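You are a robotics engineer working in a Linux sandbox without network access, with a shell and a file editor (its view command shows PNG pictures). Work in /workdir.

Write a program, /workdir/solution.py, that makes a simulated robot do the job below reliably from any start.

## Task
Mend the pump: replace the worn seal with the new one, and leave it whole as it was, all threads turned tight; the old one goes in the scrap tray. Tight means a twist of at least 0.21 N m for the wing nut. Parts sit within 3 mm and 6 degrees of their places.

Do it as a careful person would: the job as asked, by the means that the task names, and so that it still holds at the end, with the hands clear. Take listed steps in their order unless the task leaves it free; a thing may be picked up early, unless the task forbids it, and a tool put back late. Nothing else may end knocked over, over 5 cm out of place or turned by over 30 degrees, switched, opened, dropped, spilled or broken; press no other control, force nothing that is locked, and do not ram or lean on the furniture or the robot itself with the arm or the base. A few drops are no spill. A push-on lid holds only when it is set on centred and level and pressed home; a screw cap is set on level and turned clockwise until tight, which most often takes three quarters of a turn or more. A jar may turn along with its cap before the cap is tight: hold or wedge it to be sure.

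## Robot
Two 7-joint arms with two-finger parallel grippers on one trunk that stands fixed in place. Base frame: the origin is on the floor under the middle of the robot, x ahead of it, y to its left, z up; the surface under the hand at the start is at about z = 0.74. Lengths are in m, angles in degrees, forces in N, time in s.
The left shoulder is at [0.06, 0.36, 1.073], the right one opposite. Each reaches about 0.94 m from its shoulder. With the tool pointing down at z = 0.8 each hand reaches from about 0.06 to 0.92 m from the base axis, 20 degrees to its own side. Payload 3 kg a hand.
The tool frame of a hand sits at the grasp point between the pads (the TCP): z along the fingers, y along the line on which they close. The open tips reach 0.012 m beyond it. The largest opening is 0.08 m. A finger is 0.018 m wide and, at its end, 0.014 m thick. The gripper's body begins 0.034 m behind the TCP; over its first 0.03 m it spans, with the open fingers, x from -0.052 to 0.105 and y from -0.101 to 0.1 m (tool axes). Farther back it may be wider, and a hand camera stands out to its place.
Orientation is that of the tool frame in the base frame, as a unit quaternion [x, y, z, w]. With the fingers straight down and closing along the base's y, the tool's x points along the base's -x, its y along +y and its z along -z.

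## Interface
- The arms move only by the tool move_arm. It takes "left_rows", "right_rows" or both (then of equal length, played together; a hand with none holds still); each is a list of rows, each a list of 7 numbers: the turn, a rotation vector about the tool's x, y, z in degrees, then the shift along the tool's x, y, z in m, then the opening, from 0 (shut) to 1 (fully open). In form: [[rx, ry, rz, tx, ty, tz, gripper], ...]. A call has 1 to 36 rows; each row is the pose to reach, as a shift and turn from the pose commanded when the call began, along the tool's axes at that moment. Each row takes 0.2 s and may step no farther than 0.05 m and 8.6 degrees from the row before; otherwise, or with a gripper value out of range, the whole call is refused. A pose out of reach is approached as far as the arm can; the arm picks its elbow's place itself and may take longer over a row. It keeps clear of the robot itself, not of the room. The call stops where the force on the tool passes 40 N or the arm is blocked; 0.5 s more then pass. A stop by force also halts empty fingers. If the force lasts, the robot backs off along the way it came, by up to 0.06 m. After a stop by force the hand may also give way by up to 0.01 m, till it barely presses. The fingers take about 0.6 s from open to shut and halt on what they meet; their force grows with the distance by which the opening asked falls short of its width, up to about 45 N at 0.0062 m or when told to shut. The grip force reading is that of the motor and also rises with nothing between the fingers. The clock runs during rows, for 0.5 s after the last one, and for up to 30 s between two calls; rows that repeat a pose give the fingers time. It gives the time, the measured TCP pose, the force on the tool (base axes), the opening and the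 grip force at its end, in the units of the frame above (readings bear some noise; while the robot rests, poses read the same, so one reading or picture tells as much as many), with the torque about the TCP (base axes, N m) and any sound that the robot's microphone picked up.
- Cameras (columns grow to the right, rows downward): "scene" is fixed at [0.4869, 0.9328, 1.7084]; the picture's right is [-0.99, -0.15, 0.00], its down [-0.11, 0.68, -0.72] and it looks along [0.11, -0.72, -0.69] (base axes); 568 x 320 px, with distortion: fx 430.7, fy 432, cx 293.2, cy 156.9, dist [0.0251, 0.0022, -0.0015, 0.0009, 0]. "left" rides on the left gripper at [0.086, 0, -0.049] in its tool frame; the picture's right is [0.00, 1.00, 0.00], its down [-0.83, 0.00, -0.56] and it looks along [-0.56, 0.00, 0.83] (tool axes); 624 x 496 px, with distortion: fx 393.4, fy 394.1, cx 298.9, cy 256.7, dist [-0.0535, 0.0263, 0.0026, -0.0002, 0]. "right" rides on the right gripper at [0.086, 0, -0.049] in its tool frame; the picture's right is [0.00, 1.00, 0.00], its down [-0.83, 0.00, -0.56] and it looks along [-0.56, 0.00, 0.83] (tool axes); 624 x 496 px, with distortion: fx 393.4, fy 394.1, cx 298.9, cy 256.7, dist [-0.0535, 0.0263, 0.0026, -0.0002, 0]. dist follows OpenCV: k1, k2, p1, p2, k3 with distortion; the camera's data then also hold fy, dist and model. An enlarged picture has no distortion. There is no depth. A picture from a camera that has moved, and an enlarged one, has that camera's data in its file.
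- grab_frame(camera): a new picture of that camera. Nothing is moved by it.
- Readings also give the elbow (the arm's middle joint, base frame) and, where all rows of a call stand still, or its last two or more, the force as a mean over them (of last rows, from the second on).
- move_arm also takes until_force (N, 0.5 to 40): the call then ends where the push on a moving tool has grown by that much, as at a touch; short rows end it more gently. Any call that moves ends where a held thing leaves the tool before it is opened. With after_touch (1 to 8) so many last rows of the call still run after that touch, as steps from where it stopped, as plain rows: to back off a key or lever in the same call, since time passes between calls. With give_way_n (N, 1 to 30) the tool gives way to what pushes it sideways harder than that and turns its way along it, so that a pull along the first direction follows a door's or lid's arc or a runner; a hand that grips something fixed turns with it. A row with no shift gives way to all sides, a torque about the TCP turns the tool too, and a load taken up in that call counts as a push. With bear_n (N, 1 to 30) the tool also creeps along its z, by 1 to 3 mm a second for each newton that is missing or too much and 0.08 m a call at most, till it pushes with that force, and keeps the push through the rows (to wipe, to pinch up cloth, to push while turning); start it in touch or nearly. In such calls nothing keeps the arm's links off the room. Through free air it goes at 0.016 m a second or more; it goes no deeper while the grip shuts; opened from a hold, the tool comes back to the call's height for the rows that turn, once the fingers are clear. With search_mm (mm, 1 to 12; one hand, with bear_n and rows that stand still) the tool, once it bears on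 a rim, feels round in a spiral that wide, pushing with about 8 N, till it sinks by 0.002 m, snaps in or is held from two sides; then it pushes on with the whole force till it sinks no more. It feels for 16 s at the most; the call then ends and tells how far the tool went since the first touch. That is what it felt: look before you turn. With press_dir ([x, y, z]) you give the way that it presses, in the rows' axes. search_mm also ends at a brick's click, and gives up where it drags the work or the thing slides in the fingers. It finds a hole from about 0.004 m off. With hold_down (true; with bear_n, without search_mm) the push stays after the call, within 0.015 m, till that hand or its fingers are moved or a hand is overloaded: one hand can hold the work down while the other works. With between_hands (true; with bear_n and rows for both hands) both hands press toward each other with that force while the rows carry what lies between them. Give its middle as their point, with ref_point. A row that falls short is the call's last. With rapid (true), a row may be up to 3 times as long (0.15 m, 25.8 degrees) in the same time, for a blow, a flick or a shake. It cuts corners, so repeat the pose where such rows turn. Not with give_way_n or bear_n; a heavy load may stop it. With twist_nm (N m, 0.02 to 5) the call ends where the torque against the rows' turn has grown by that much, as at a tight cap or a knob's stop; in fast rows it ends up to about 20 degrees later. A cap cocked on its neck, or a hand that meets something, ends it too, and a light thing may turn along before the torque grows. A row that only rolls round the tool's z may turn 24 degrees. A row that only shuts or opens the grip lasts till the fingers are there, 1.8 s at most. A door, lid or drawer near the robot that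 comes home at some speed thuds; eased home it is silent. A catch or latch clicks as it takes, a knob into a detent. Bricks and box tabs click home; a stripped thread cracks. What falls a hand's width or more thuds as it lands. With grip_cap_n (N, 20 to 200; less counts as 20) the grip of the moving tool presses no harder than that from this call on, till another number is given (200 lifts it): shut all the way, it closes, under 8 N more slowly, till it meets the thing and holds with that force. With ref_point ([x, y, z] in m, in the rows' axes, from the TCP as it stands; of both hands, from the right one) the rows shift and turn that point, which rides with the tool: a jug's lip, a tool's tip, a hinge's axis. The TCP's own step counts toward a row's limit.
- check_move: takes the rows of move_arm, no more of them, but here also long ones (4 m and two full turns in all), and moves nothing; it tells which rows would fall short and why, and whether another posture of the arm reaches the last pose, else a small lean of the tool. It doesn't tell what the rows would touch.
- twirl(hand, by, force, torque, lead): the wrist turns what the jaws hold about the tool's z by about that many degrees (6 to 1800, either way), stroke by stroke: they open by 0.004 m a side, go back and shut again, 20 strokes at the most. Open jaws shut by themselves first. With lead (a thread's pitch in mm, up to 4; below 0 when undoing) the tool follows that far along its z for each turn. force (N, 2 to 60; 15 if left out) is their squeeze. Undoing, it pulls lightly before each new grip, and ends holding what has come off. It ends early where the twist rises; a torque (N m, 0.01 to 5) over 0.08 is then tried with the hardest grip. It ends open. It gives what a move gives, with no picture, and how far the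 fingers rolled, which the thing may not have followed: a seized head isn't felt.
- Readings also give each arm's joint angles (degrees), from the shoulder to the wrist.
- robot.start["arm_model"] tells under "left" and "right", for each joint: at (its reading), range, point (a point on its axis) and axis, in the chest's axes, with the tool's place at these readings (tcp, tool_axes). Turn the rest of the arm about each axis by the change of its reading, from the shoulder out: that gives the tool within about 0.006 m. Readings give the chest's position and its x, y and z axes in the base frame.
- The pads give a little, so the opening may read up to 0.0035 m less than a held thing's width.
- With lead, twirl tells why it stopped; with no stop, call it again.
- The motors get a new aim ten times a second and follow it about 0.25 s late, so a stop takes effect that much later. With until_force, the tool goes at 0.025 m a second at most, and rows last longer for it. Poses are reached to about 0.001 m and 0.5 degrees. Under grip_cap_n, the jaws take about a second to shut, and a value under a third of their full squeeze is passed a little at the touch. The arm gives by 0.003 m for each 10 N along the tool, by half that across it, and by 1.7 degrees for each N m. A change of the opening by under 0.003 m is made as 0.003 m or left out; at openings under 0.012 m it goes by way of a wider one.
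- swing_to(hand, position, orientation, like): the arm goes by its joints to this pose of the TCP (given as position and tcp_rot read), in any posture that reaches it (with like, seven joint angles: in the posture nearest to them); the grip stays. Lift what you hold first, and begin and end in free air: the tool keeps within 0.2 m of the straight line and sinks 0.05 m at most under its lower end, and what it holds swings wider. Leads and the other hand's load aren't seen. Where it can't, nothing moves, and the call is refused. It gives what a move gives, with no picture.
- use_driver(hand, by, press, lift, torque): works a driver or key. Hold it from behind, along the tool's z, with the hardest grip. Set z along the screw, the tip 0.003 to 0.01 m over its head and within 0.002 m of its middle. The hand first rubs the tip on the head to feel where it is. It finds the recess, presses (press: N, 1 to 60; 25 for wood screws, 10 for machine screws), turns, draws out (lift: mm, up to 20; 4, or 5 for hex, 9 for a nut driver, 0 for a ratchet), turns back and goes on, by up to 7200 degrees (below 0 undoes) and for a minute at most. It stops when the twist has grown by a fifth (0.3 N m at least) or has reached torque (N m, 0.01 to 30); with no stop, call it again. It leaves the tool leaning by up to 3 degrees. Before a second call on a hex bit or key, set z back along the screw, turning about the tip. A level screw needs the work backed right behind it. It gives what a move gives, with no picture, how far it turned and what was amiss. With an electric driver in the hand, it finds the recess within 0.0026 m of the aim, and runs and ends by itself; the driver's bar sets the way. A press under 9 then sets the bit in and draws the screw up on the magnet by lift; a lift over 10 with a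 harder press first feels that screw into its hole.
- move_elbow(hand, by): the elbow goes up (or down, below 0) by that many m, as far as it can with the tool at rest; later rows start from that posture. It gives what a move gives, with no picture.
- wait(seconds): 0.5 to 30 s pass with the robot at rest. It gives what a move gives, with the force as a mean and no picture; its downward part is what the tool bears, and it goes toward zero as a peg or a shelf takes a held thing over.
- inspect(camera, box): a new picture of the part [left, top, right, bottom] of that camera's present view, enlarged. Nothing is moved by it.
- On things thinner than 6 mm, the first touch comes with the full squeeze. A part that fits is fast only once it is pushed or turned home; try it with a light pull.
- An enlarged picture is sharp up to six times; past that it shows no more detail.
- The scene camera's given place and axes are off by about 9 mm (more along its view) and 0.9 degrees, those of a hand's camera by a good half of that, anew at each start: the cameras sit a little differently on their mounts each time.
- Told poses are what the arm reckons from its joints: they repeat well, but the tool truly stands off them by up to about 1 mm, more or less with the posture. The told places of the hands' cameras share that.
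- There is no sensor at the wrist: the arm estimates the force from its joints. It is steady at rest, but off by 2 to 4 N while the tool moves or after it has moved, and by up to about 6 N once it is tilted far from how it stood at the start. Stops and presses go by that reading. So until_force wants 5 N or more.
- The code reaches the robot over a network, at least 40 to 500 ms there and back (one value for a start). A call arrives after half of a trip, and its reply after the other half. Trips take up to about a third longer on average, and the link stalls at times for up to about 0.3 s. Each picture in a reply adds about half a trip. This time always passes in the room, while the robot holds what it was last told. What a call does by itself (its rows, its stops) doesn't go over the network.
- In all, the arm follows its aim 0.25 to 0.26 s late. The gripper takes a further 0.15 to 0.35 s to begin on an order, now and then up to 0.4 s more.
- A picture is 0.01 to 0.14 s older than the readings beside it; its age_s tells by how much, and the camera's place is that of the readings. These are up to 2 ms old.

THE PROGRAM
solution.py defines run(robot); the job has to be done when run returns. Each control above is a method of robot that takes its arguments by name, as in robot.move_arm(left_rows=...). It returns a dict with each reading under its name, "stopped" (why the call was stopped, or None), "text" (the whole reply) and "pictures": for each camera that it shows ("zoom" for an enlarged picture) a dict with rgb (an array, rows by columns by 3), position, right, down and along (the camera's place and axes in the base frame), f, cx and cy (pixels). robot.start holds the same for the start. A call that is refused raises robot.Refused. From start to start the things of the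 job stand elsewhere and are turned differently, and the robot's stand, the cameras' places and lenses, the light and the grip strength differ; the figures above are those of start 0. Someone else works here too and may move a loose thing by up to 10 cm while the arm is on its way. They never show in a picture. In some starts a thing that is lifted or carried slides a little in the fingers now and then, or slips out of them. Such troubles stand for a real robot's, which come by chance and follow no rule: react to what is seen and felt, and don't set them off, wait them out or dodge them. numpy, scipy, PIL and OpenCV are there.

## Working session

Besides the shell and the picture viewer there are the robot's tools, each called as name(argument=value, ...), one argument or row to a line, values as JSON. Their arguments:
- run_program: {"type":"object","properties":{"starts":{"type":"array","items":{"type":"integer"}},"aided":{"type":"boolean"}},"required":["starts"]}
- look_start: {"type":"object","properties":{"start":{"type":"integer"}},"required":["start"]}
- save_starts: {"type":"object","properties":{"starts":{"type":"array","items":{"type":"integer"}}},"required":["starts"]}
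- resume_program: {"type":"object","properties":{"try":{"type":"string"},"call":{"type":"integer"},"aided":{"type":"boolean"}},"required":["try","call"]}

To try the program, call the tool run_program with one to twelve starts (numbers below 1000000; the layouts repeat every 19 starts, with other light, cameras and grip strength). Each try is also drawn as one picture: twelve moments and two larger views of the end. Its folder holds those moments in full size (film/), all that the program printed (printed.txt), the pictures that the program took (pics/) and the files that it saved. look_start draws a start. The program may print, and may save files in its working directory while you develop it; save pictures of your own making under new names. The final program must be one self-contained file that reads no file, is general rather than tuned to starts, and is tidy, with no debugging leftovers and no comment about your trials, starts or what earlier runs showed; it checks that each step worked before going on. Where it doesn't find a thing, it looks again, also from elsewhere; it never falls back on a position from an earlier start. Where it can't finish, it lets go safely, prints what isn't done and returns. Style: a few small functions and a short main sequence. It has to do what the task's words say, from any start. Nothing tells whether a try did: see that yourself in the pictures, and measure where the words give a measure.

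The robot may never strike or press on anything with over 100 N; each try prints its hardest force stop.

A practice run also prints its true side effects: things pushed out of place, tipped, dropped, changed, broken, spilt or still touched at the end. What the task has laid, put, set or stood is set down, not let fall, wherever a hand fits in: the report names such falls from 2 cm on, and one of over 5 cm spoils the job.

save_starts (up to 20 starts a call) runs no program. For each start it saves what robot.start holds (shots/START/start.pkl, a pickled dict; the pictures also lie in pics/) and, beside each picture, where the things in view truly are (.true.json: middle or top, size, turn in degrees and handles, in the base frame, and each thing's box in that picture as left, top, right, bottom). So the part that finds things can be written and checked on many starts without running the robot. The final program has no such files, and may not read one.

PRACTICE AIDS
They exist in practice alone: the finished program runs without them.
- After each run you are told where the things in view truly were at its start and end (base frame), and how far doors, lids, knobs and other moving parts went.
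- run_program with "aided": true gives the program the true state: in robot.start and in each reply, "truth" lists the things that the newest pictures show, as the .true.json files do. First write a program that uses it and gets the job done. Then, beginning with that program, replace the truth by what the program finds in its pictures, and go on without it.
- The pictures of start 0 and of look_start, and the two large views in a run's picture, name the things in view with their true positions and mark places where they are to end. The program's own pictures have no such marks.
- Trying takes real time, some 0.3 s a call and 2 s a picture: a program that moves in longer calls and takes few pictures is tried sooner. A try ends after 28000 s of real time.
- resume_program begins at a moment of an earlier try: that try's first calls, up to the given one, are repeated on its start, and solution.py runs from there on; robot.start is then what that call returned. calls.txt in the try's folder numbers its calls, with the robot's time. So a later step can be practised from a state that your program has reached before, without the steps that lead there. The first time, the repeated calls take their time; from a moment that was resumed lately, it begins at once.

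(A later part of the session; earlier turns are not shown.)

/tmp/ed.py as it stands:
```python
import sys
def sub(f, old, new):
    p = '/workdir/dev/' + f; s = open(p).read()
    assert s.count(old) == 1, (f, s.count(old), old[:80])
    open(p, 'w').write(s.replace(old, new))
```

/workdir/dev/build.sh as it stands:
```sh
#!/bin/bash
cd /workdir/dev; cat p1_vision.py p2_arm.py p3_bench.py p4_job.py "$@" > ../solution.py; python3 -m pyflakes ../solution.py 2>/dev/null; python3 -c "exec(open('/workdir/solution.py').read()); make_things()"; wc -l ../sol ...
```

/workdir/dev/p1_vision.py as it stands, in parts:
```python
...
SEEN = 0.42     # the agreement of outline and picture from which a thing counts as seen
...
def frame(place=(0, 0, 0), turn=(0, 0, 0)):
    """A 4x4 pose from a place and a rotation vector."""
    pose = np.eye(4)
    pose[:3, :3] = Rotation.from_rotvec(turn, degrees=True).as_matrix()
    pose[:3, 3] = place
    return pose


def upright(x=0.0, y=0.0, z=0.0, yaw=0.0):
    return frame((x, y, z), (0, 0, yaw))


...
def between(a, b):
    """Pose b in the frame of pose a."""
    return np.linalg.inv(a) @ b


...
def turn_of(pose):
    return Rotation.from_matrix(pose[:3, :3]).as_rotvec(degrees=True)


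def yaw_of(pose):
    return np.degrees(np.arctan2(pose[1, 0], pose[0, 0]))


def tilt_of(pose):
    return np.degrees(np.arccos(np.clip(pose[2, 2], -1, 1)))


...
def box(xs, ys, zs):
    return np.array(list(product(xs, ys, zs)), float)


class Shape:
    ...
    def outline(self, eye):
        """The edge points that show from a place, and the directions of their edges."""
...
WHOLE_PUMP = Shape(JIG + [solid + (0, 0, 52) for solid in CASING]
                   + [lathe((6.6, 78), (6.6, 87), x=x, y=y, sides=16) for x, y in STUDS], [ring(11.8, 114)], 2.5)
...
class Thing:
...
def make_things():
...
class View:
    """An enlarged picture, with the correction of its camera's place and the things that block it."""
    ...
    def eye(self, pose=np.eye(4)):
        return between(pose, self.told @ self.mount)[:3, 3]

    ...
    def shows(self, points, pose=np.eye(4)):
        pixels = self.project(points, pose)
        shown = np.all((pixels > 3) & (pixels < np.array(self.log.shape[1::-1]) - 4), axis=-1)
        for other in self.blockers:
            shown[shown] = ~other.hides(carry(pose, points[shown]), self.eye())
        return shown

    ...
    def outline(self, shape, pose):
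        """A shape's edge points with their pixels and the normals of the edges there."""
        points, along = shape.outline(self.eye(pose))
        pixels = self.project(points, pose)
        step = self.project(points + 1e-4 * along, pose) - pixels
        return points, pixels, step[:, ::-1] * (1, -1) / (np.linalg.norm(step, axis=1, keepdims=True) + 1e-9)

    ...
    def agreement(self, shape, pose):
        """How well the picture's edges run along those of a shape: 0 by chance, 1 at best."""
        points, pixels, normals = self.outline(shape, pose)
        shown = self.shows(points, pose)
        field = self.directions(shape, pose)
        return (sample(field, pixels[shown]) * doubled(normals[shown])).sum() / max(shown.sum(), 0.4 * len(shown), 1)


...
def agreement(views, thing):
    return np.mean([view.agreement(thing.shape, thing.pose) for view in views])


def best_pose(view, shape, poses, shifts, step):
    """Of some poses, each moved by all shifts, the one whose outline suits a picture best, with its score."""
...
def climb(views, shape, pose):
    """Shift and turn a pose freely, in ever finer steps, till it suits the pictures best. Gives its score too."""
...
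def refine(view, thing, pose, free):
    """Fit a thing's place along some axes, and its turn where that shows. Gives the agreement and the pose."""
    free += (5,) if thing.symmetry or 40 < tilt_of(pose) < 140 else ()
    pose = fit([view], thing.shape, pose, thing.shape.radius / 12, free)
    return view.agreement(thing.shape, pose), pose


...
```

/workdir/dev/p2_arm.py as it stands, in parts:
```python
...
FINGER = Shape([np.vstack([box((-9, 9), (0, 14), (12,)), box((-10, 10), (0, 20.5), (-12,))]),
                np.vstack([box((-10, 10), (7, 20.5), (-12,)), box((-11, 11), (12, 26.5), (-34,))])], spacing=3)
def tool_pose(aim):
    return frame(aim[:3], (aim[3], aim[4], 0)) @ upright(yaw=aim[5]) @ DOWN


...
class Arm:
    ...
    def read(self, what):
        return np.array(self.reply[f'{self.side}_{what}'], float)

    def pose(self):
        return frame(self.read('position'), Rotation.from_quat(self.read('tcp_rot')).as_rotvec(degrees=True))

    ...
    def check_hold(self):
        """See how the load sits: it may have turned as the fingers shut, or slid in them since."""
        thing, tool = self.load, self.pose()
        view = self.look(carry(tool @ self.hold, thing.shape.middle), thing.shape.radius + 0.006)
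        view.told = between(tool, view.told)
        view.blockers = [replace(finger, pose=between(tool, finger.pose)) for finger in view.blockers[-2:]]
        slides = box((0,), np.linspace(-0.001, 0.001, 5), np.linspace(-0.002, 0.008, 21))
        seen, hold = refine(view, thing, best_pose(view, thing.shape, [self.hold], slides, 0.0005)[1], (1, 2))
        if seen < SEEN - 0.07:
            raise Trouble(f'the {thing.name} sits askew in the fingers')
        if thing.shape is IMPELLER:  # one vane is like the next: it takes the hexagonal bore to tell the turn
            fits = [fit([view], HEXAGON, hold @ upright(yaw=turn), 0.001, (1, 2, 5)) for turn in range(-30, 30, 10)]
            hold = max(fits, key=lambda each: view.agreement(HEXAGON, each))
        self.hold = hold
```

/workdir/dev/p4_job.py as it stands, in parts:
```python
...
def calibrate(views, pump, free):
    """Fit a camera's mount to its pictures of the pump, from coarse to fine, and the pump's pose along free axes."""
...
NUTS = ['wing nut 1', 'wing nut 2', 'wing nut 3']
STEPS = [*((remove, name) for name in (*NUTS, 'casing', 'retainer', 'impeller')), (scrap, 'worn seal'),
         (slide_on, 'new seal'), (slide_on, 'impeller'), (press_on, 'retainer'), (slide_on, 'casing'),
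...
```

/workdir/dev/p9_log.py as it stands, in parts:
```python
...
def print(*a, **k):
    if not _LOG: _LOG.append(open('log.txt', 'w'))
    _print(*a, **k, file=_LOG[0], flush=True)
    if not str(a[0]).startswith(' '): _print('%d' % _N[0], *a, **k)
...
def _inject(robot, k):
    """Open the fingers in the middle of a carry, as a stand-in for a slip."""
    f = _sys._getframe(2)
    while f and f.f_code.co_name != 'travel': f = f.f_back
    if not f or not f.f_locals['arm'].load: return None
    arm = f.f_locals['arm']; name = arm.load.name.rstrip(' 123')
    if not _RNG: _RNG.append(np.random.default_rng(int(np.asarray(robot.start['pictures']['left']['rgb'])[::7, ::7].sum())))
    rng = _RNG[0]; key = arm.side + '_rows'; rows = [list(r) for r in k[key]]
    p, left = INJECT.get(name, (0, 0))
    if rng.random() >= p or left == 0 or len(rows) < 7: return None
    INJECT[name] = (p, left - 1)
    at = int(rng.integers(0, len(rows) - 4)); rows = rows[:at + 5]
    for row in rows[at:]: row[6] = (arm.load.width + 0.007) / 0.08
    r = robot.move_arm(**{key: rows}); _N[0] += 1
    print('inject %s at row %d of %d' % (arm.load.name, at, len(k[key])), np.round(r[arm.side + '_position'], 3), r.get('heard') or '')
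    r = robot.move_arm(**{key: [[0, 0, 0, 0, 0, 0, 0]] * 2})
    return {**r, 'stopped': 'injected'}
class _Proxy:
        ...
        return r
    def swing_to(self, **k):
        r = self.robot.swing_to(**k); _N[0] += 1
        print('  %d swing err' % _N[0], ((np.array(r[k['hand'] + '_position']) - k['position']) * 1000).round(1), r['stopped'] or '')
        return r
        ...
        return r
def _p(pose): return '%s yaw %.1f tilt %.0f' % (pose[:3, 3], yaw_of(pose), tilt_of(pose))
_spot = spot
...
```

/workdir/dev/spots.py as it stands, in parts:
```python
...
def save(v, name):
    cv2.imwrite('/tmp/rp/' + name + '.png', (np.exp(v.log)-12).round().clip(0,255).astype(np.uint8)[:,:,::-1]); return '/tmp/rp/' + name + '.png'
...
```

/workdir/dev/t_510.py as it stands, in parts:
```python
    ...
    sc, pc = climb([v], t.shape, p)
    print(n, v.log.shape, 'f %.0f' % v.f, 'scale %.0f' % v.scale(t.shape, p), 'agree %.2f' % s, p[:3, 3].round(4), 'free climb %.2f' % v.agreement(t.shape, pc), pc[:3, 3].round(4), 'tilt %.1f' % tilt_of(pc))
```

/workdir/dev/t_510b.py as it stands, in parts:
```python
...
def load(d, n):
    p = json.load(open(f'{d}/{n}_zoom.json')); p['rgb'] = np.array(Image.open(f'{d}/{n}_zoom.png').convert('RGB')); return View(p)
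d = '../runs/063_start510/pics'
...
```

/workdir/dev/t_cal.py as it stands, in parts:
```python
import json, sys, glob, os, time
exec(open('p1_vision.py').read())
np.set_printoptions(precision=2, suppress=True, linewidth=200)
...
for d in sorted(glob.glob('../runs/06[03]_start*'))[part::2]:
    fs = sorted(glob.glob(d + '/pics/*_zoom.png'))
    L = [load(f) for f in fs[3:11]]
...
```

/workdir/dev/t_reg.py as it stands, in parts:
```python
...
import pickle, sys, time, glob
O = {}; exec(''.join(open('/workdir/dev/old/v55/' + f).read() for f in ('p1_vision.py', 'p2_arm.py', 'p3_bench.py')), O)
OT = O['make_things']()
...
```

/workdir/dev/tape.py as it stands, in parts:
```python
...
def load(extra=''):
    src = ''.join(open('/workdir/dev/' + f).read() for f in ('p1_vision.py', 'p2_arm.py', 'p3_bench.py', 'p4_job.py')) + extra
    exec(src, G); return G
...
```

View /tmp/m518.png

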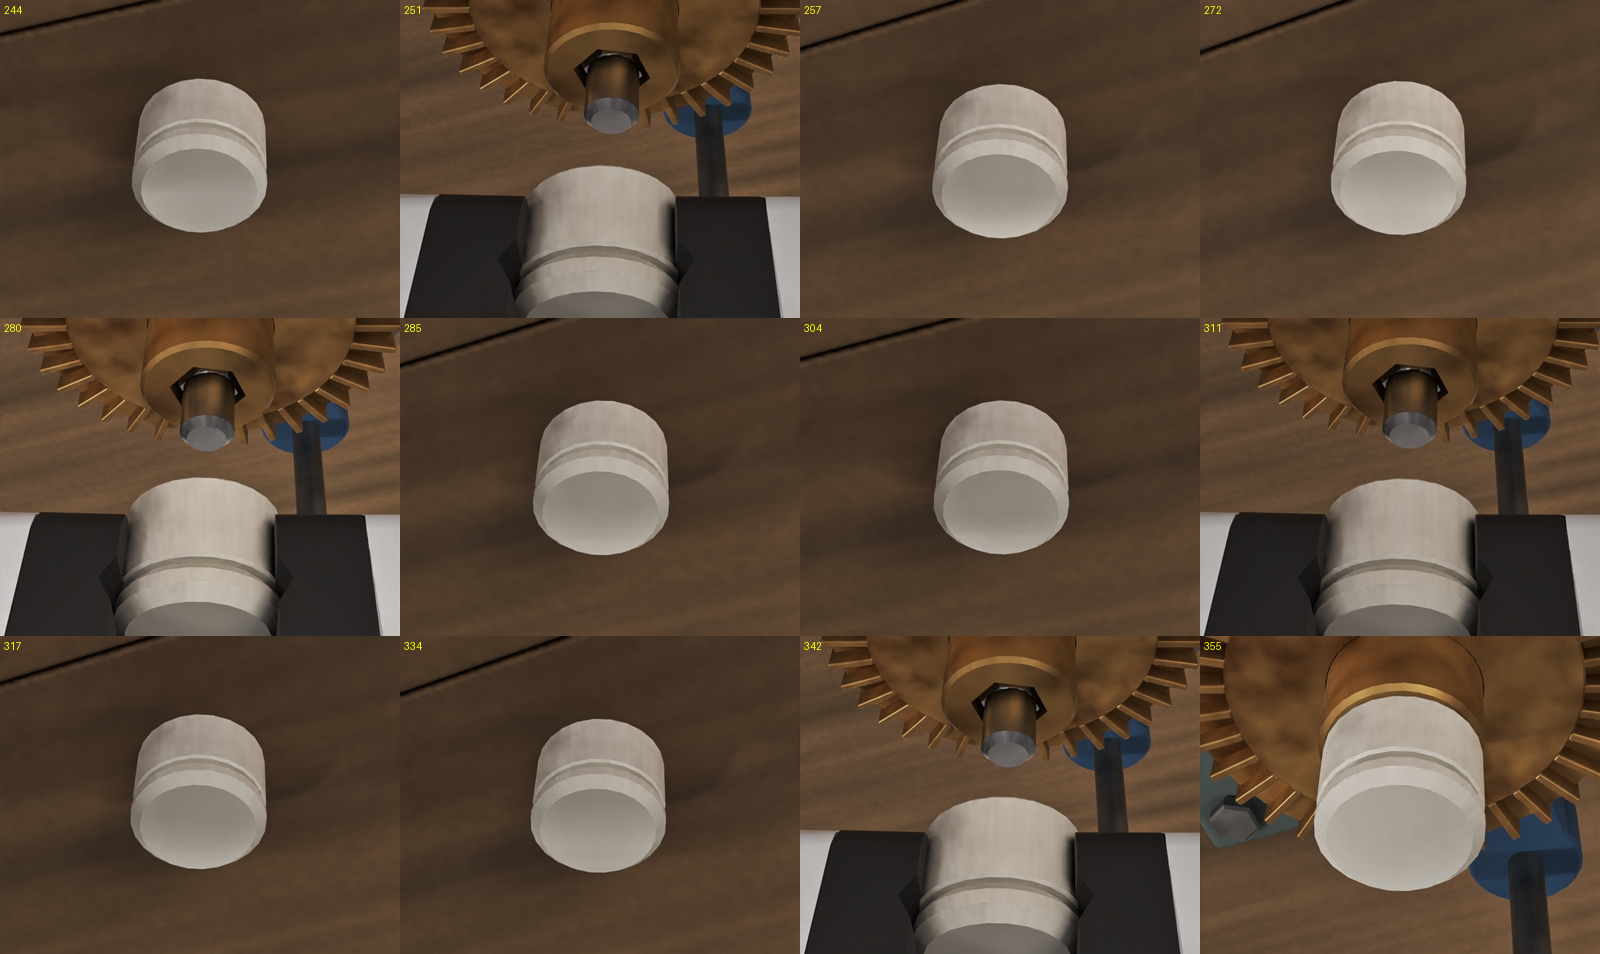

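```bash
cd /workdir/dev; cat > t_518.py <<'EOF'
import json, sys, glob
for f in ('p1_vision.py', 'p2_arm.py', 'p3_bench.py', 'p4_job.py'): exec(open(f).read())
np.set_printoptions(precision=4, suppress=True, linewidth=200)
from PIL import Image
def load(f):
    p = json.load(open(f[:-3] + 'json')); p['rgb'] = np.array(Image.open(f).convert('RGB')); return View(p)
d = '../runs/063_start518/pics'
T = make_things()
fs = sorted(glob.glob(d + '/*_zoom.png'))
L = [load(f) for f in fs[3:11]]
pump = replace(T['pump'], shape=WHOLE_PUMP, symmetry=90, pose=upright(.625, .21, .74))
calibrate(L, pump, (0, 1, 5)); m = L[0].mount
print(pump.pose[:3, 3], m[:3, 3] * 1000, turn_of(m), agreement(L, pump))
p0 = json.load(open(d + '/000_left.json')); print(p0)
thing = T['retainer']; tiles = []
for n in ['251', '280', '311', '342']:
    v = load(f'{d}/{n}_zoom.png'); v.mount = m
    # tool pose from the camera's told place
    cam = frame((0.086, 0, -0.049), Rotation.from_matrix(np.c_[[0, 1, 0], [-.829, 0, -.559], [-.559, 0, .829]]).as_rotvec(degrees=True))
    v.told = cam
    gap = 0.0167
    v.blockers = [Thing('finger', FINGER, pose=upright(yaw=turn) @ upright(y=gap / 2)) for turn in (0, 180)]
    hold = between(tool_pose(np.array([0, 0, thing.grip, 0, 0, 0])), np.eye(4))
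    slides = box((0,), np.linspace(-0.001, 0.001, 5), np.linspace(-0.002, 0.008, 21))
    start = best_pose(v, thing.shape, [hold], slides, 0.0005)[1]
    seen, h = refine(v, thing, start, (1, 2))
    s2, h2 = refine(v, thing, start, (0, 1, 2))
    sc, h3 = climb([v], thing.shape, h)
    pts, pix, nor = v.outline(thing.shape, h); shown = v.shows(pts, h)
    print(n, 'seen %.2f' % seen, h[:3, 3] * 1000, 'shown %d of %d' % (shown.sum(), len(shown)), 'free xyz %.2f' % s2, h2[:3, 3] * 1000, 'climb %.2f' % v.agreement(thing.shape, h3), h3[:3, 3] * 1000, 180 - tilt_of(h3))
    im = np.clip(np.exp(v.log) - 12, 0, 255).astype(np.uint8).copy()
    for (x, y), s in zip(pix, shown): cv2.circle(im, (int(x), int(y)), 2, (255, 0, 0) if s else (0, 255, 255), -1)
    tiles.append(cv2.resize(im, (624, 496)))
Image.fromarray(np.vstack([np.hstack(tiles[:2]), np.hstack(tiles[2:])])).save('/tmp/c518.png')
EOF
python3 t_518.py
```

```text
[0.6238 0.2105 0.74  ] [ 4.6581 -7.7598  8.7854] [ 0.1238  0.1447 -0.1962] 0.6019277455117192
{'position': [0.3741, 0.3336, 1.1516], 'right': [0.0007, 1.0, -0.0007], 'down': [0.8277, -0.0002, 0.5611], 'along': [0.5611, -0.001, -0.8277], 'f': 393.4, 'cx': 298.9, 'cy': 256.7, 'fy': 394.1, 'dist': [-0.0535, 0.0263, 0.0026, -0.0002, 0], 'model': 'radial', 'age_s': 0.091}
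251 seen 0.32 [ 0.      0.0854 14.2188] shown 90 of 165 free xyz 0.44 [-1.5489  0.0071 15.2704] climb 0.48 [-4.6304 -0.0387 18.3104] 7.235969624353373
280 seen 0.36 [ 0.      0.0912 14.9745] shown 93 of 165 free xyz 0.44 [-1.4359 -0.0135 15.96  ] climb 0.48 [-2.2077 -0.086  16.9354] 2.2028062222661617
311 seen 0.42 [ 0.      0.0678 14.858 ] shown 93 of 165 free xyz 0.45 [-0.8089 -0.0064 15.3855] climb 0.49 [-1.8106 -0.025  16.5192] 2.4625479577017018
342 seen 0.44 [ 0.      0.0367 14.84  ] shown 93 of 165 free xyz 0.44 [-0.6074 -0.0115 15.2311] climb 0.48 [-1.3342 -0.0913 15.9378] 0.9139694396062339
```

View /tmp/c518.png

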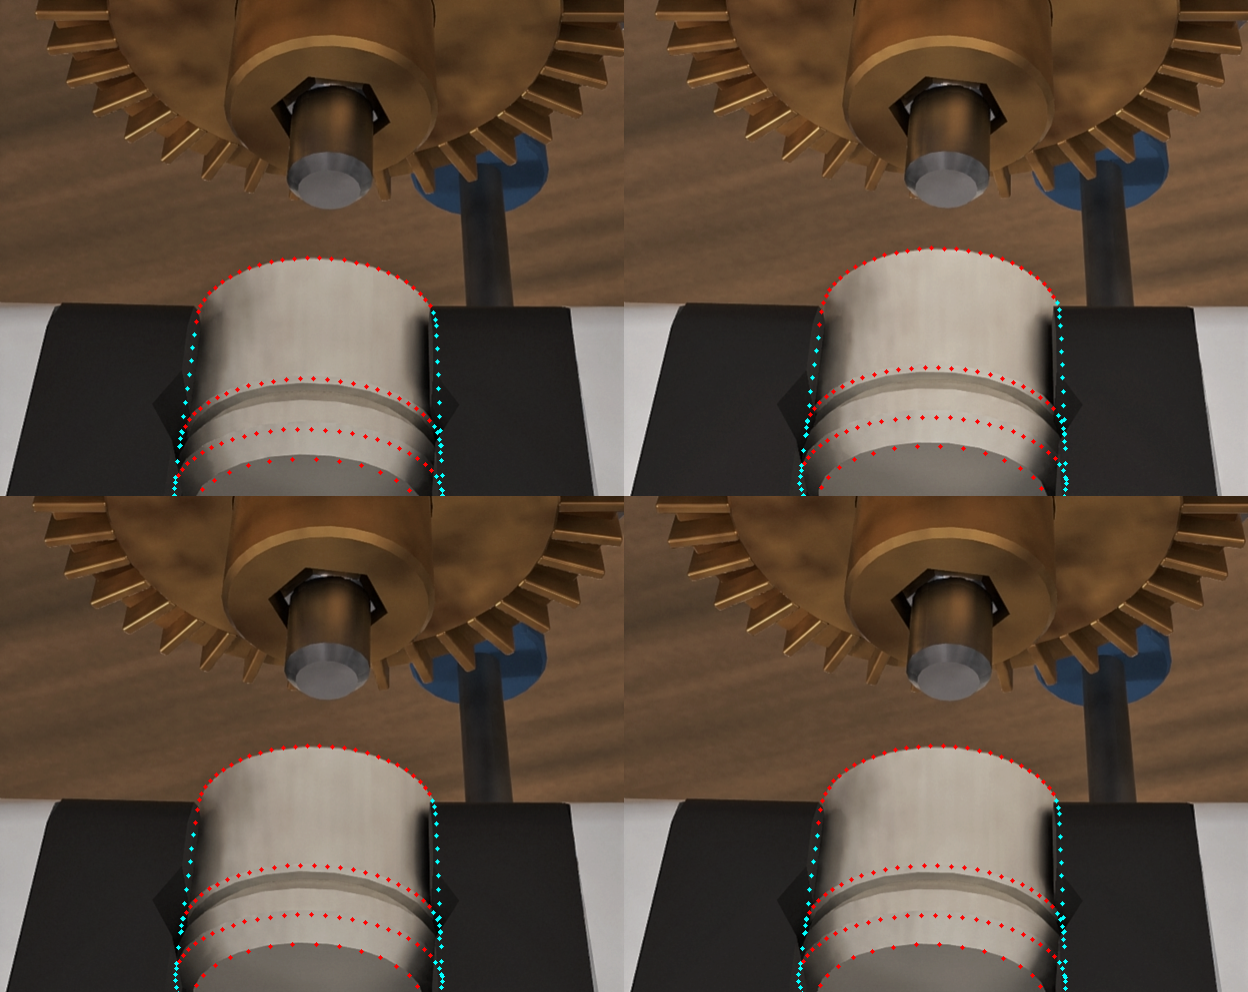

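```bash
cd /workdir; for f in runs/0[3-6]*_start*/log.txt; do grep -H " held .* agree" $f | awk -v f=$f '{for(i=1;i<=NF;i++) if($i=="agree" && $(i+1)<0.42) print}' ; done | cut -c1-210
```

```text
runs/039_start7/log.txt:    227 held new seal agree 0.39 [0.7242 0.1086 0.8411] yaw -39.9 tilt 0 TRUE [0.725, 0.11, 0.848] yaw -25.0 tilt 0
runs/039_start7/log.txt:    347 held retainer agree 0.26 [0.724  0.1088 0.8407] yaw -110.3 tilt 0 TRUE [0.724, 0.111, 0.846] yaw 122.0 tilt 0
runs/039_start7/log.txt:    366 held retainer agree 0.26 [0.7248 0.1085 0.8413] yaw -110.0 tilt 0 TRUE [0.724, 0.11, 0.847] yaw 124.0 tilt 0
runs/039_start7/log.txt:    400 held retainer agree 0.24 [0.7248 0.108  0.8415] yaw -110.0 tilt 0 TRUE [0.725, 0.11, 0.847] yaw 124.0 tilt 0
runs/039_start7/log.txt:    435 held retainer agree 0.36 [0.7247 0.1087 0.8412] yaw -110.3 tilt 0 TRUE [0.724, 0.111, 0.847] yaw 136.0 tilt 0
runs/039_start7/log.txt:    453 held casing agree 0.38 [0.7251 0.1087 0.8409] yaw -1.1 tilt 0 TRUE [0.725, 0.11, 0.872] yaw -92.0 tilt 0
runs/040_start387/log.txt:    216 held new seal agree 0.34 [0.7248 0.1096 0.8409] yaw -20.0 tilt 0 TRUE [0.725, 0.11, 0.847] yaw 6.0 tilt 0
runs/040_start390/log.txt:    196 held new seal agree 0.41 [0.7243 0.06   0.84  ] yaw 0.2 tilt 0 TRUE [0.725, 0.061, 0.848] yaw 39.0 tilt 0
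runs/040_start391/log.txt:    204 held retainer agree 0.40 [0.7246 0.0094 0.8419] yaw -0.0 tilt 0 TRUE [0.726, 0.01, 0.848] yaw -89.0 tilt 0
runs/040_start392/log.txt:    243 held retainer agree 0.34 [0.6752 0.0102 0.841 ] yaw -0.0 tilt 0 TRUE [0.676, 0.01, 0.847] yaw -88.0 tilt 0
runs/040_start392/log.txt:    282 held wing nut 3 agree 0.41 [0.7261 0.0104 0.8384] yaw -1.7 tilt 0 TRUE [0.726, 0.01, 0.847] yaw 0.0 tilt 0
runs/040_start392/log.txt:    387 held wing nut 1 agree 0.36 [0.6534 0.0566 0.8379] yaw -101.1 tilt 0 TRUE [0.653, 0.056, 0.846] yaw 80.0 tilt 0
runs/040_start394/log.txt:    351 held wing nut 1 agree 0.36 [0.6044 0.2061 0.8375] yaw 81.0 tilt 0 TRUE [0.604, 0.205, 0.846] yaw 79.0 tilt 0
runs/040_start396/log.txt:    256 held wing nut 3 agree 0.34 [0.7258 0.1104 0.8382] yaw -1.8 tilt 0 TRUE [0.725, 0.111, 0.847] yaw 0.0 tilt 0
runs/040_start396/log.txt:    358 held wing nut 1 agree 0.40 [0.6539 0.1565 0.8383] yaw 80.1 tilt 0 TRUE [0.654, 0.156, 0.847] yaw 80.0 tilt 0
runs/040_start398/log.txt:    187 held new seal agree 0.38 [0.625  0.1108 0.841 ] yaw -19.9 tilt 0 TRUE [0.625, 0.111, 0.848] yaw -168.0 tilt 0
runs/040_start398/log.txt:    217 held retainer agree 0.39 [0.6252 0.1102 0.8405] yaw -0.0 tilt 0 TRUE [0.625, 0.111, 0.847] yaw -89.0 tilt 0
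runs/041_start8/log.txt:    2127 held retainer agree 0.32 [0.     0.0001 0.0138] yaw 165.0 tilt 180 TRUE [0.725, 0.01, 0.848] yaw -91.0 tilt 0
runs/043_start11/log.txt:    571 held wing nut 2 agree 0.34 [ 0.     -0.0005  0.0141] yaw -66.2 tilt 180 TRUE [0.703, -0.037, 0.846] yaw 37.0 tilt 0
runs/049_start439/log.txt:    336 held wing nut 3 agree 0.26 [ 0.     -0.0001  0.016 ] yaw 111.4 tilt 180 TRUE [0.685, 0.21, 0.846] yaw -3.0 tilt 0
runs/050_start436/log.txt:    1779 held wing nut 1 agree 0.25 [-0.    -0.     0.015] yaw -44.7 tilt 180 TRUE [0.603, 0.155, 0.846] yaw -75.0 tilt 0
runs/050_start445/log.txt:    1079 held retainer agree 0.35 [-0.      0.      0.0152] yaw -30.0 tilt 180 TRUE [0.725, 0.01, 0.846] yaw 2.0 tilt 0
runs/050_start445/log.txt:    1105 held retainer agree 0.35 [ 0.     -0.0002  0.0138] yaw -45.0 tilt 180 TRUE [0.725, 0.01, 0.848] yaw 1.0 tilt 0
runs/050_start445/log.txt:    1139 held retainer agree 0.37 [ 0.     -0.0002  0.0145] yaw -45.0 tilt 180 TRUE [0.725, 0.01, 0.848] yaw 5.0 tilt 0
runs/051_start391/log.txt:    206 held retainer agree 0.39 [0.     0.     0.0147] yaw 165.0 tilt 180 TRUE [0.726, 0.01, 0.847] yaw -94.0 tilt 0
runs/052_start391/log.txt:    206 held retainer agree 0.39 [0.     0.     0.0147] yaw 165.0 tilt 180 TRUE [0.726, 0.01, 0.847] yaw -94.0 tilt 0
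runs/053_start391/log.txt:    206 held retainer agree 0.39 [0.     0.     0.0147] yaw 165.0 tilt 180 TRUE [0.726, 0.01, 0.847] yaw -94.0 tilt 0
runs/054_start391/log.txt:    206 held retainer agree 0.39 [0.     0.     0.0147] yaw 165.0 tilt 180 TRUE [0.726, 0.01, 0.847] yaw -94.0 tilt 0
runs/054_start391/log.txt:    376 held retainer agree 0.41 [0.     0.     0.0143] yaw 165.0 tilt 180 TRUE [0.725, 0.01, 0.848] yaw -91.0 tilt 0
```

```bash
cd /workdir/runs/063_start512; cat printed.txt; awk '{print $1,$2,$4}' calls.txt | sed -n 135,290p | tr '\n' ';' | sed 's/move_arm/m/g; s/inspect/I/g; s/swing_to/sw/g'; ls pics | grep png | tr '\n' ' ' | sed 's/_zoom.png//g'
```

```text
Trying again: the impeller left the fingers
Trying again: the impeller sits askew in the fingers
The wing nut 3 is tight, at a twist of 0.66 N m.
The wing nut 2 is tight, at a twist of 0.66 N m.
The wing nut 1 is tight, at a twist of 0.62 N m.
The pump is mended and the worn seal is in the tray.
135 427.2 m;136 431.2 m;137 433.3 m;138 434.7 m;139 435.9 m;140 436.0 I;141 438.8 m;142 438.9 I;143 440.4 m;144 441.2 sw;145 443.5 m;146 444.9 m;147 446.8 m;148 450.0 m;149 451.1 m;150 452.6 m;151 453.8 m;152 455.6 m;153 455.7 I;154 456.0 I;155 457.1 I;156 458.5 I;157 459.6 I;158 460.8 I;159 461.8 I;160 462.9 I;161 464.0 I;162 465.0 I;163 466.0 I;164 466.9 I;165 468.0 I;166 469.1 I;167 470.2 I;168 471.4 I;169 472.1 I;170 473.1 I;171 474.0 I;172 475.1 I;173 476.0 I;174 477.1 I;175 478.2 I;176 479.0 I;177 480.0 I;178 481.0 I;179 481.9 I;180 483.0 I;181 483.7 I;182 484.8 I;183 485.6 I;184 486.1 I;185 490.2 m;186 490.2 I;187 498.7 m;188 498.8 I;189 500.2 m;190 501.0 sw;191 503.4 m;192 504.7 m;193 506.7 m;194 509.8 m;195 511.6 m;196 511.6 I;197 515.9 m;198 518.0 m;199 519.4 m;200 520.5 m;201 520.6 I;202 523.5 m;203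 523.5 I;204 524.9 m;205 525.7 sw;206 528.0 m;207 529.2 m;208 532.5 m;209 536.0 m;210 538.2 m;211 539.5 m;212 540.7 m;213 540.8 I;214 541.2 I;215 550.1 m;216 550.2 I;217 551.5 m;218 552.3 sw;219 554.6 m;220 556.0 m;221 557.2 m;222 562.8 m;223 562.9 I;224 564.0 m;225 564.8 sw;226 565.8 m;227 570.1 m;228 571.3 m;229 572.5 m;230 572.5 I;231 576.4 m;232 576.4 I;233 577.8 m;234 578.6 sw;235 580.9 m;236 582.3 m;237 583.4 m;238 587.4 m;239 587.4 I;240 591.8 m;241 594.0 m;242 595.3 m;243 596.5 m;244 596.5 I;245 599.2 m;246 599.3 I;247 599.5 I;248 600.7 I;249 601.3 I;250 602.5 I;251 603.2 I;252 604.1 I;253 605.0 I;254 606.0 I;255 606.8 I;256 610.8 m;257 610.9 I;258 620.3 m;259 620.4 I;260 621.8 m;261 622.6 sw;262 625.0 m;263 626.3 m;264 627.5 m;265 631.4 m;266 631.4 I;267 633.2 m;268 634.0 sw;269 634.9 m;270 638.3 m;271 639.6 m;272 640.8 m;273 640.8 I;274 646.0 m;275 646.0 I;276 647.4 m;277 648.2 sw;278 650.5 m;279 651.9 m;280 653.0 m;281 656.8 m;282 656.8 I;283 658.0 m;284 658.8 sw;285 659.8 m;286 662.0 m;287 662.9 m;288 664.2 m;289 665.4 m;290 666.4 m;000_left.png 000_right.png 000_scene.png 004 006 009 012 014 017 019 022 024 027 029 038 041 043 047 050 082 084 086 115 117 120 146 152 163 165 176 178 190 191 192 193 194 195 196 197 198 199 200 201 202 203 204 205 206 207 208 210 211 212 213 214 215 216 217 218 219 220 221 222 224 226 235 240 242 253 254 256 264 271 273 281 286 288 289 290 291 292 293 294 295 296 297 299 302 309 316 318 326 338 340 348 355 357 364 398 411 413 420 454 466 469 476 509 524 
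```

```bash
cd /workdir/runs/063_start512/pics; python3 -c "
from PIL import Image, ImageDraw
names=['273','281','286','302','309','316']
W=520;H=413
im=Image.new('RGB',(W*3,H*2))
for i,n in enumerate(names):
    a=Image.open(n+'_zoom.png').convert('RGB').resize((W,H)); ImageDraw.Draw(a).text((4,4),n,fill='yellow'); im.paste(a,(i%3*W,i//3*H))
im.save('/tmp/m512.png')"
```

```text
(no output)
```

View /tmp/m512.png

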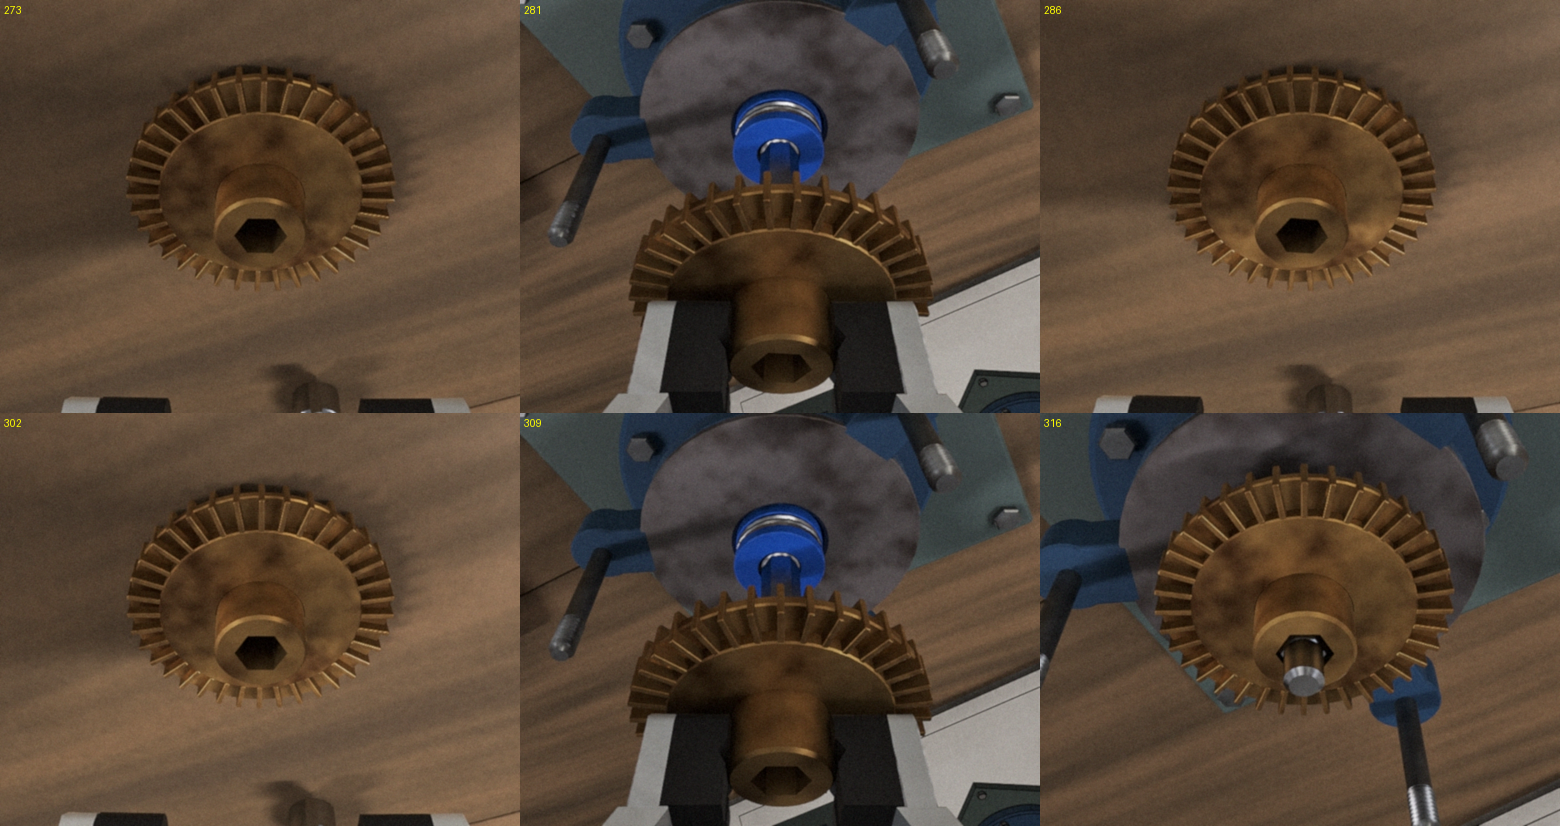

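```bash
cd /workdir/dev; cat > /tmp/e.py <<'EOF'
exec(open('/tmp/ed.py').read())
sub('p2_arm.py', '''        seen, hold = refine(view, thing, best_pose(view, thing.shape, [self.hold], slides, 0.0005)[1], (1, 2))
        if seen < SEEN - 0.07:
''', '''        holds = [self.hold @ upright(yaw=turn) for turn in (0, -2.5, 2.5, -5, 5)]
        seen, hold = refine(view, thing, best_pose(view, thing.shape, holds, slides, 0.0005)[1], (1, 2))
        if seen < SEEN - 0.13:
''')
EOF
python3 /tmp/e.py; cat > t_512.py <<'EOF'
import json, sys, glob
for f in ('p1_vision.py', 'p2_arm.py', 'p3_bench.py', 'p4_job.py'): exec(open(f).read())
np.set_printoptions(precision=2, suppress=True, linewidth=200)
from PIL import Image
def load(f):
    p = json.load(open(f[:-3] + 'json')); p['rgb'] = np.array(Image.open(f).convert('RGB')); return View(p)
T = make_things()
class Fake(Arm):
    def __init__(self, v, thing, hold): self.v, self.load, self.hold = v, thing, hold
    def pose(self): return np.eye(4)
    def look(self, *a):
        self.v.told = frame((0.086, 0, -0.049), Rotation.from_matrix(np.c_[[0, 1, 0], [-.8277, 0, -.5611], [-.5611, 0, .8277]]).as_rotvec(degrees=True))
        self.v.blockers = [Thing('finger', FINGER, pose=upright(yaw=turn) @ upright(y=self.load.width / 2)) for turn in (0, 180)]
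        return self.v
_r = refine
def refine(*a):
    r = _r(*a); print('   seen %.2f' % r[0], end=' '); return r
for d, xy, cases in (('../runs/063_start512/pics', (.625, .11), [('281', 'impeller'), ('309', 'impeller'), ('264', 'new seal'), ('326', 'retainer'), ('348', 'casing'), ('364', 'wing nut 3')]),
                     ('../runs/063_start518/pics', (.625, .21), [(n, 'retainer') for n in ('251', '280', '311', '342')])):
    L = [load(f) for f in sorted(glob.glob(d + '/*_zoom.png'))[3:11]]
    pump = replace(T['pump'], shape=WHOLE_PUMP, symmetry=90, pose=upright(*xy, .74, 90))
    calibrate(L, pump, (0, 1, 5)); m = L[0].mount
    print(d, pump.pose[:3, 3] * 1000, yaw_of(pump.pose), m[:3, 3] * 1000, agreement(L, pump))
    for n, name in cases:
        thing = T[name]
        for yaw in {'impeller': (-4, -2, 0, 2, 4), 'casing': (15, 20, 25), 'wing nut 3': (-6, 0, 6)}.get(name, (0,)):
            v = load(f'{d}/{n}_zoom.png'); v.mount = m
            a = Fake(v, thing, between(tool_pose(np.array([0, 0, thing.grip, 0, 0, 0])), upright(yaw=yaw)))
            print(n, name, yaw, end='')
            try: a.check_hold(); print(a.hold[:3, 3] * 1000, 'yaw %.1f' % yaw_of(tool_pose(np.zeros(6)) @ a.hold))
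            except Trouble as t: print(t)
EOF
python3 t_512.py
```

```text
../runs/063_start512/pics [625.42 109.24 740.  ] -0.034349844443244855 [-1.23 -5.72  0.61] 0.5791584590053267
281 impeller -4   seen 0.63 [ 0.    0.01 21.1 ] yaw 25.0
281 impeller -2   seen 0.63 [ 0.    0.01 21.1 ] yaw 25.0
281 impeller 0   seen 0.64 [ 0.    0.01 21.1 ] yaw -35.1
281 impeller 2   seen 0.64 [ 0.    0.01 21.1 ] yaw 24.8
281 impeller 4   seen 0.64 [ 0.    0.01 21.1 ] yaw -35.1
309 impeller -4   seen 0.63 [ 0.   -0.03 21.14] yaw -29.5
309 impeller -2   seen 0.64 [ 0.   -0.03 21.14] yaw -29.5
309 impeller 0   seen 0.64 [ 0.   -0.03 21.14] yaw -29.5
309 impeller 2   seen 0.64 [ 0.   -0.03 21.14] yaw 30.5
309 impeller 4   seen 0.64 [ 0.   -0.02 21.14] yaw -29.5
264 new seal 0   seen 0.62 [ 0.    0.05 15.88] yaw -5.0
326 retainer 0   seen 0.44 [ 0.    0.01 13.55] yaw -2.5
348 casing 15   seen 0.59 [ 0.   -0.04 50.55] yaw 18.3
348 casing 20   seen 0.59 [ 0.   -0.04 50.55] yaw 18.3
348 casing 25   seen 0.59 [ 0.   -0.04 50.56] yaw 18.3
364 wing nut 3 -6   seen 0.50 [ 0.    0.03 13.39] yaw 0.3
364 wing nut 3 0   seen 0.50 [ 0.    0.03 13.39] yaw 0.3
364 wing nut 3 6   seen 0.50 [ 0.    0.03 13.39] yaw 0.3
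../runs/063_start518/pics [623.8  210.54 740.  ] 0.003063528337923292 [ 4.65 -7.75  8.79] 0.6019080667842736
251 retainer 0   seen 0.33 [ 0.    0.11 13.9 ] yaw 2.5
280 retainer 0   seen 0.36 [ 0.    0.09 14.66] yaw 0.0
311 retainer 0   seen 0.39 [ 0.    0.08 14.54] yaw 0.0
342 retainer 0   seen 0.41 [ 0.    0.06 14.52] yaw 0.0
```

```bash
cd /workdir/dev; mkdir -p old/v60; cp p[1-4]*.py old/v60/; ./build.sh p9_log.py; df -h /workdir | tail -1
```

```text
1466 ../solution.py
/dev/vda        252G   29G   53G  35% /
```

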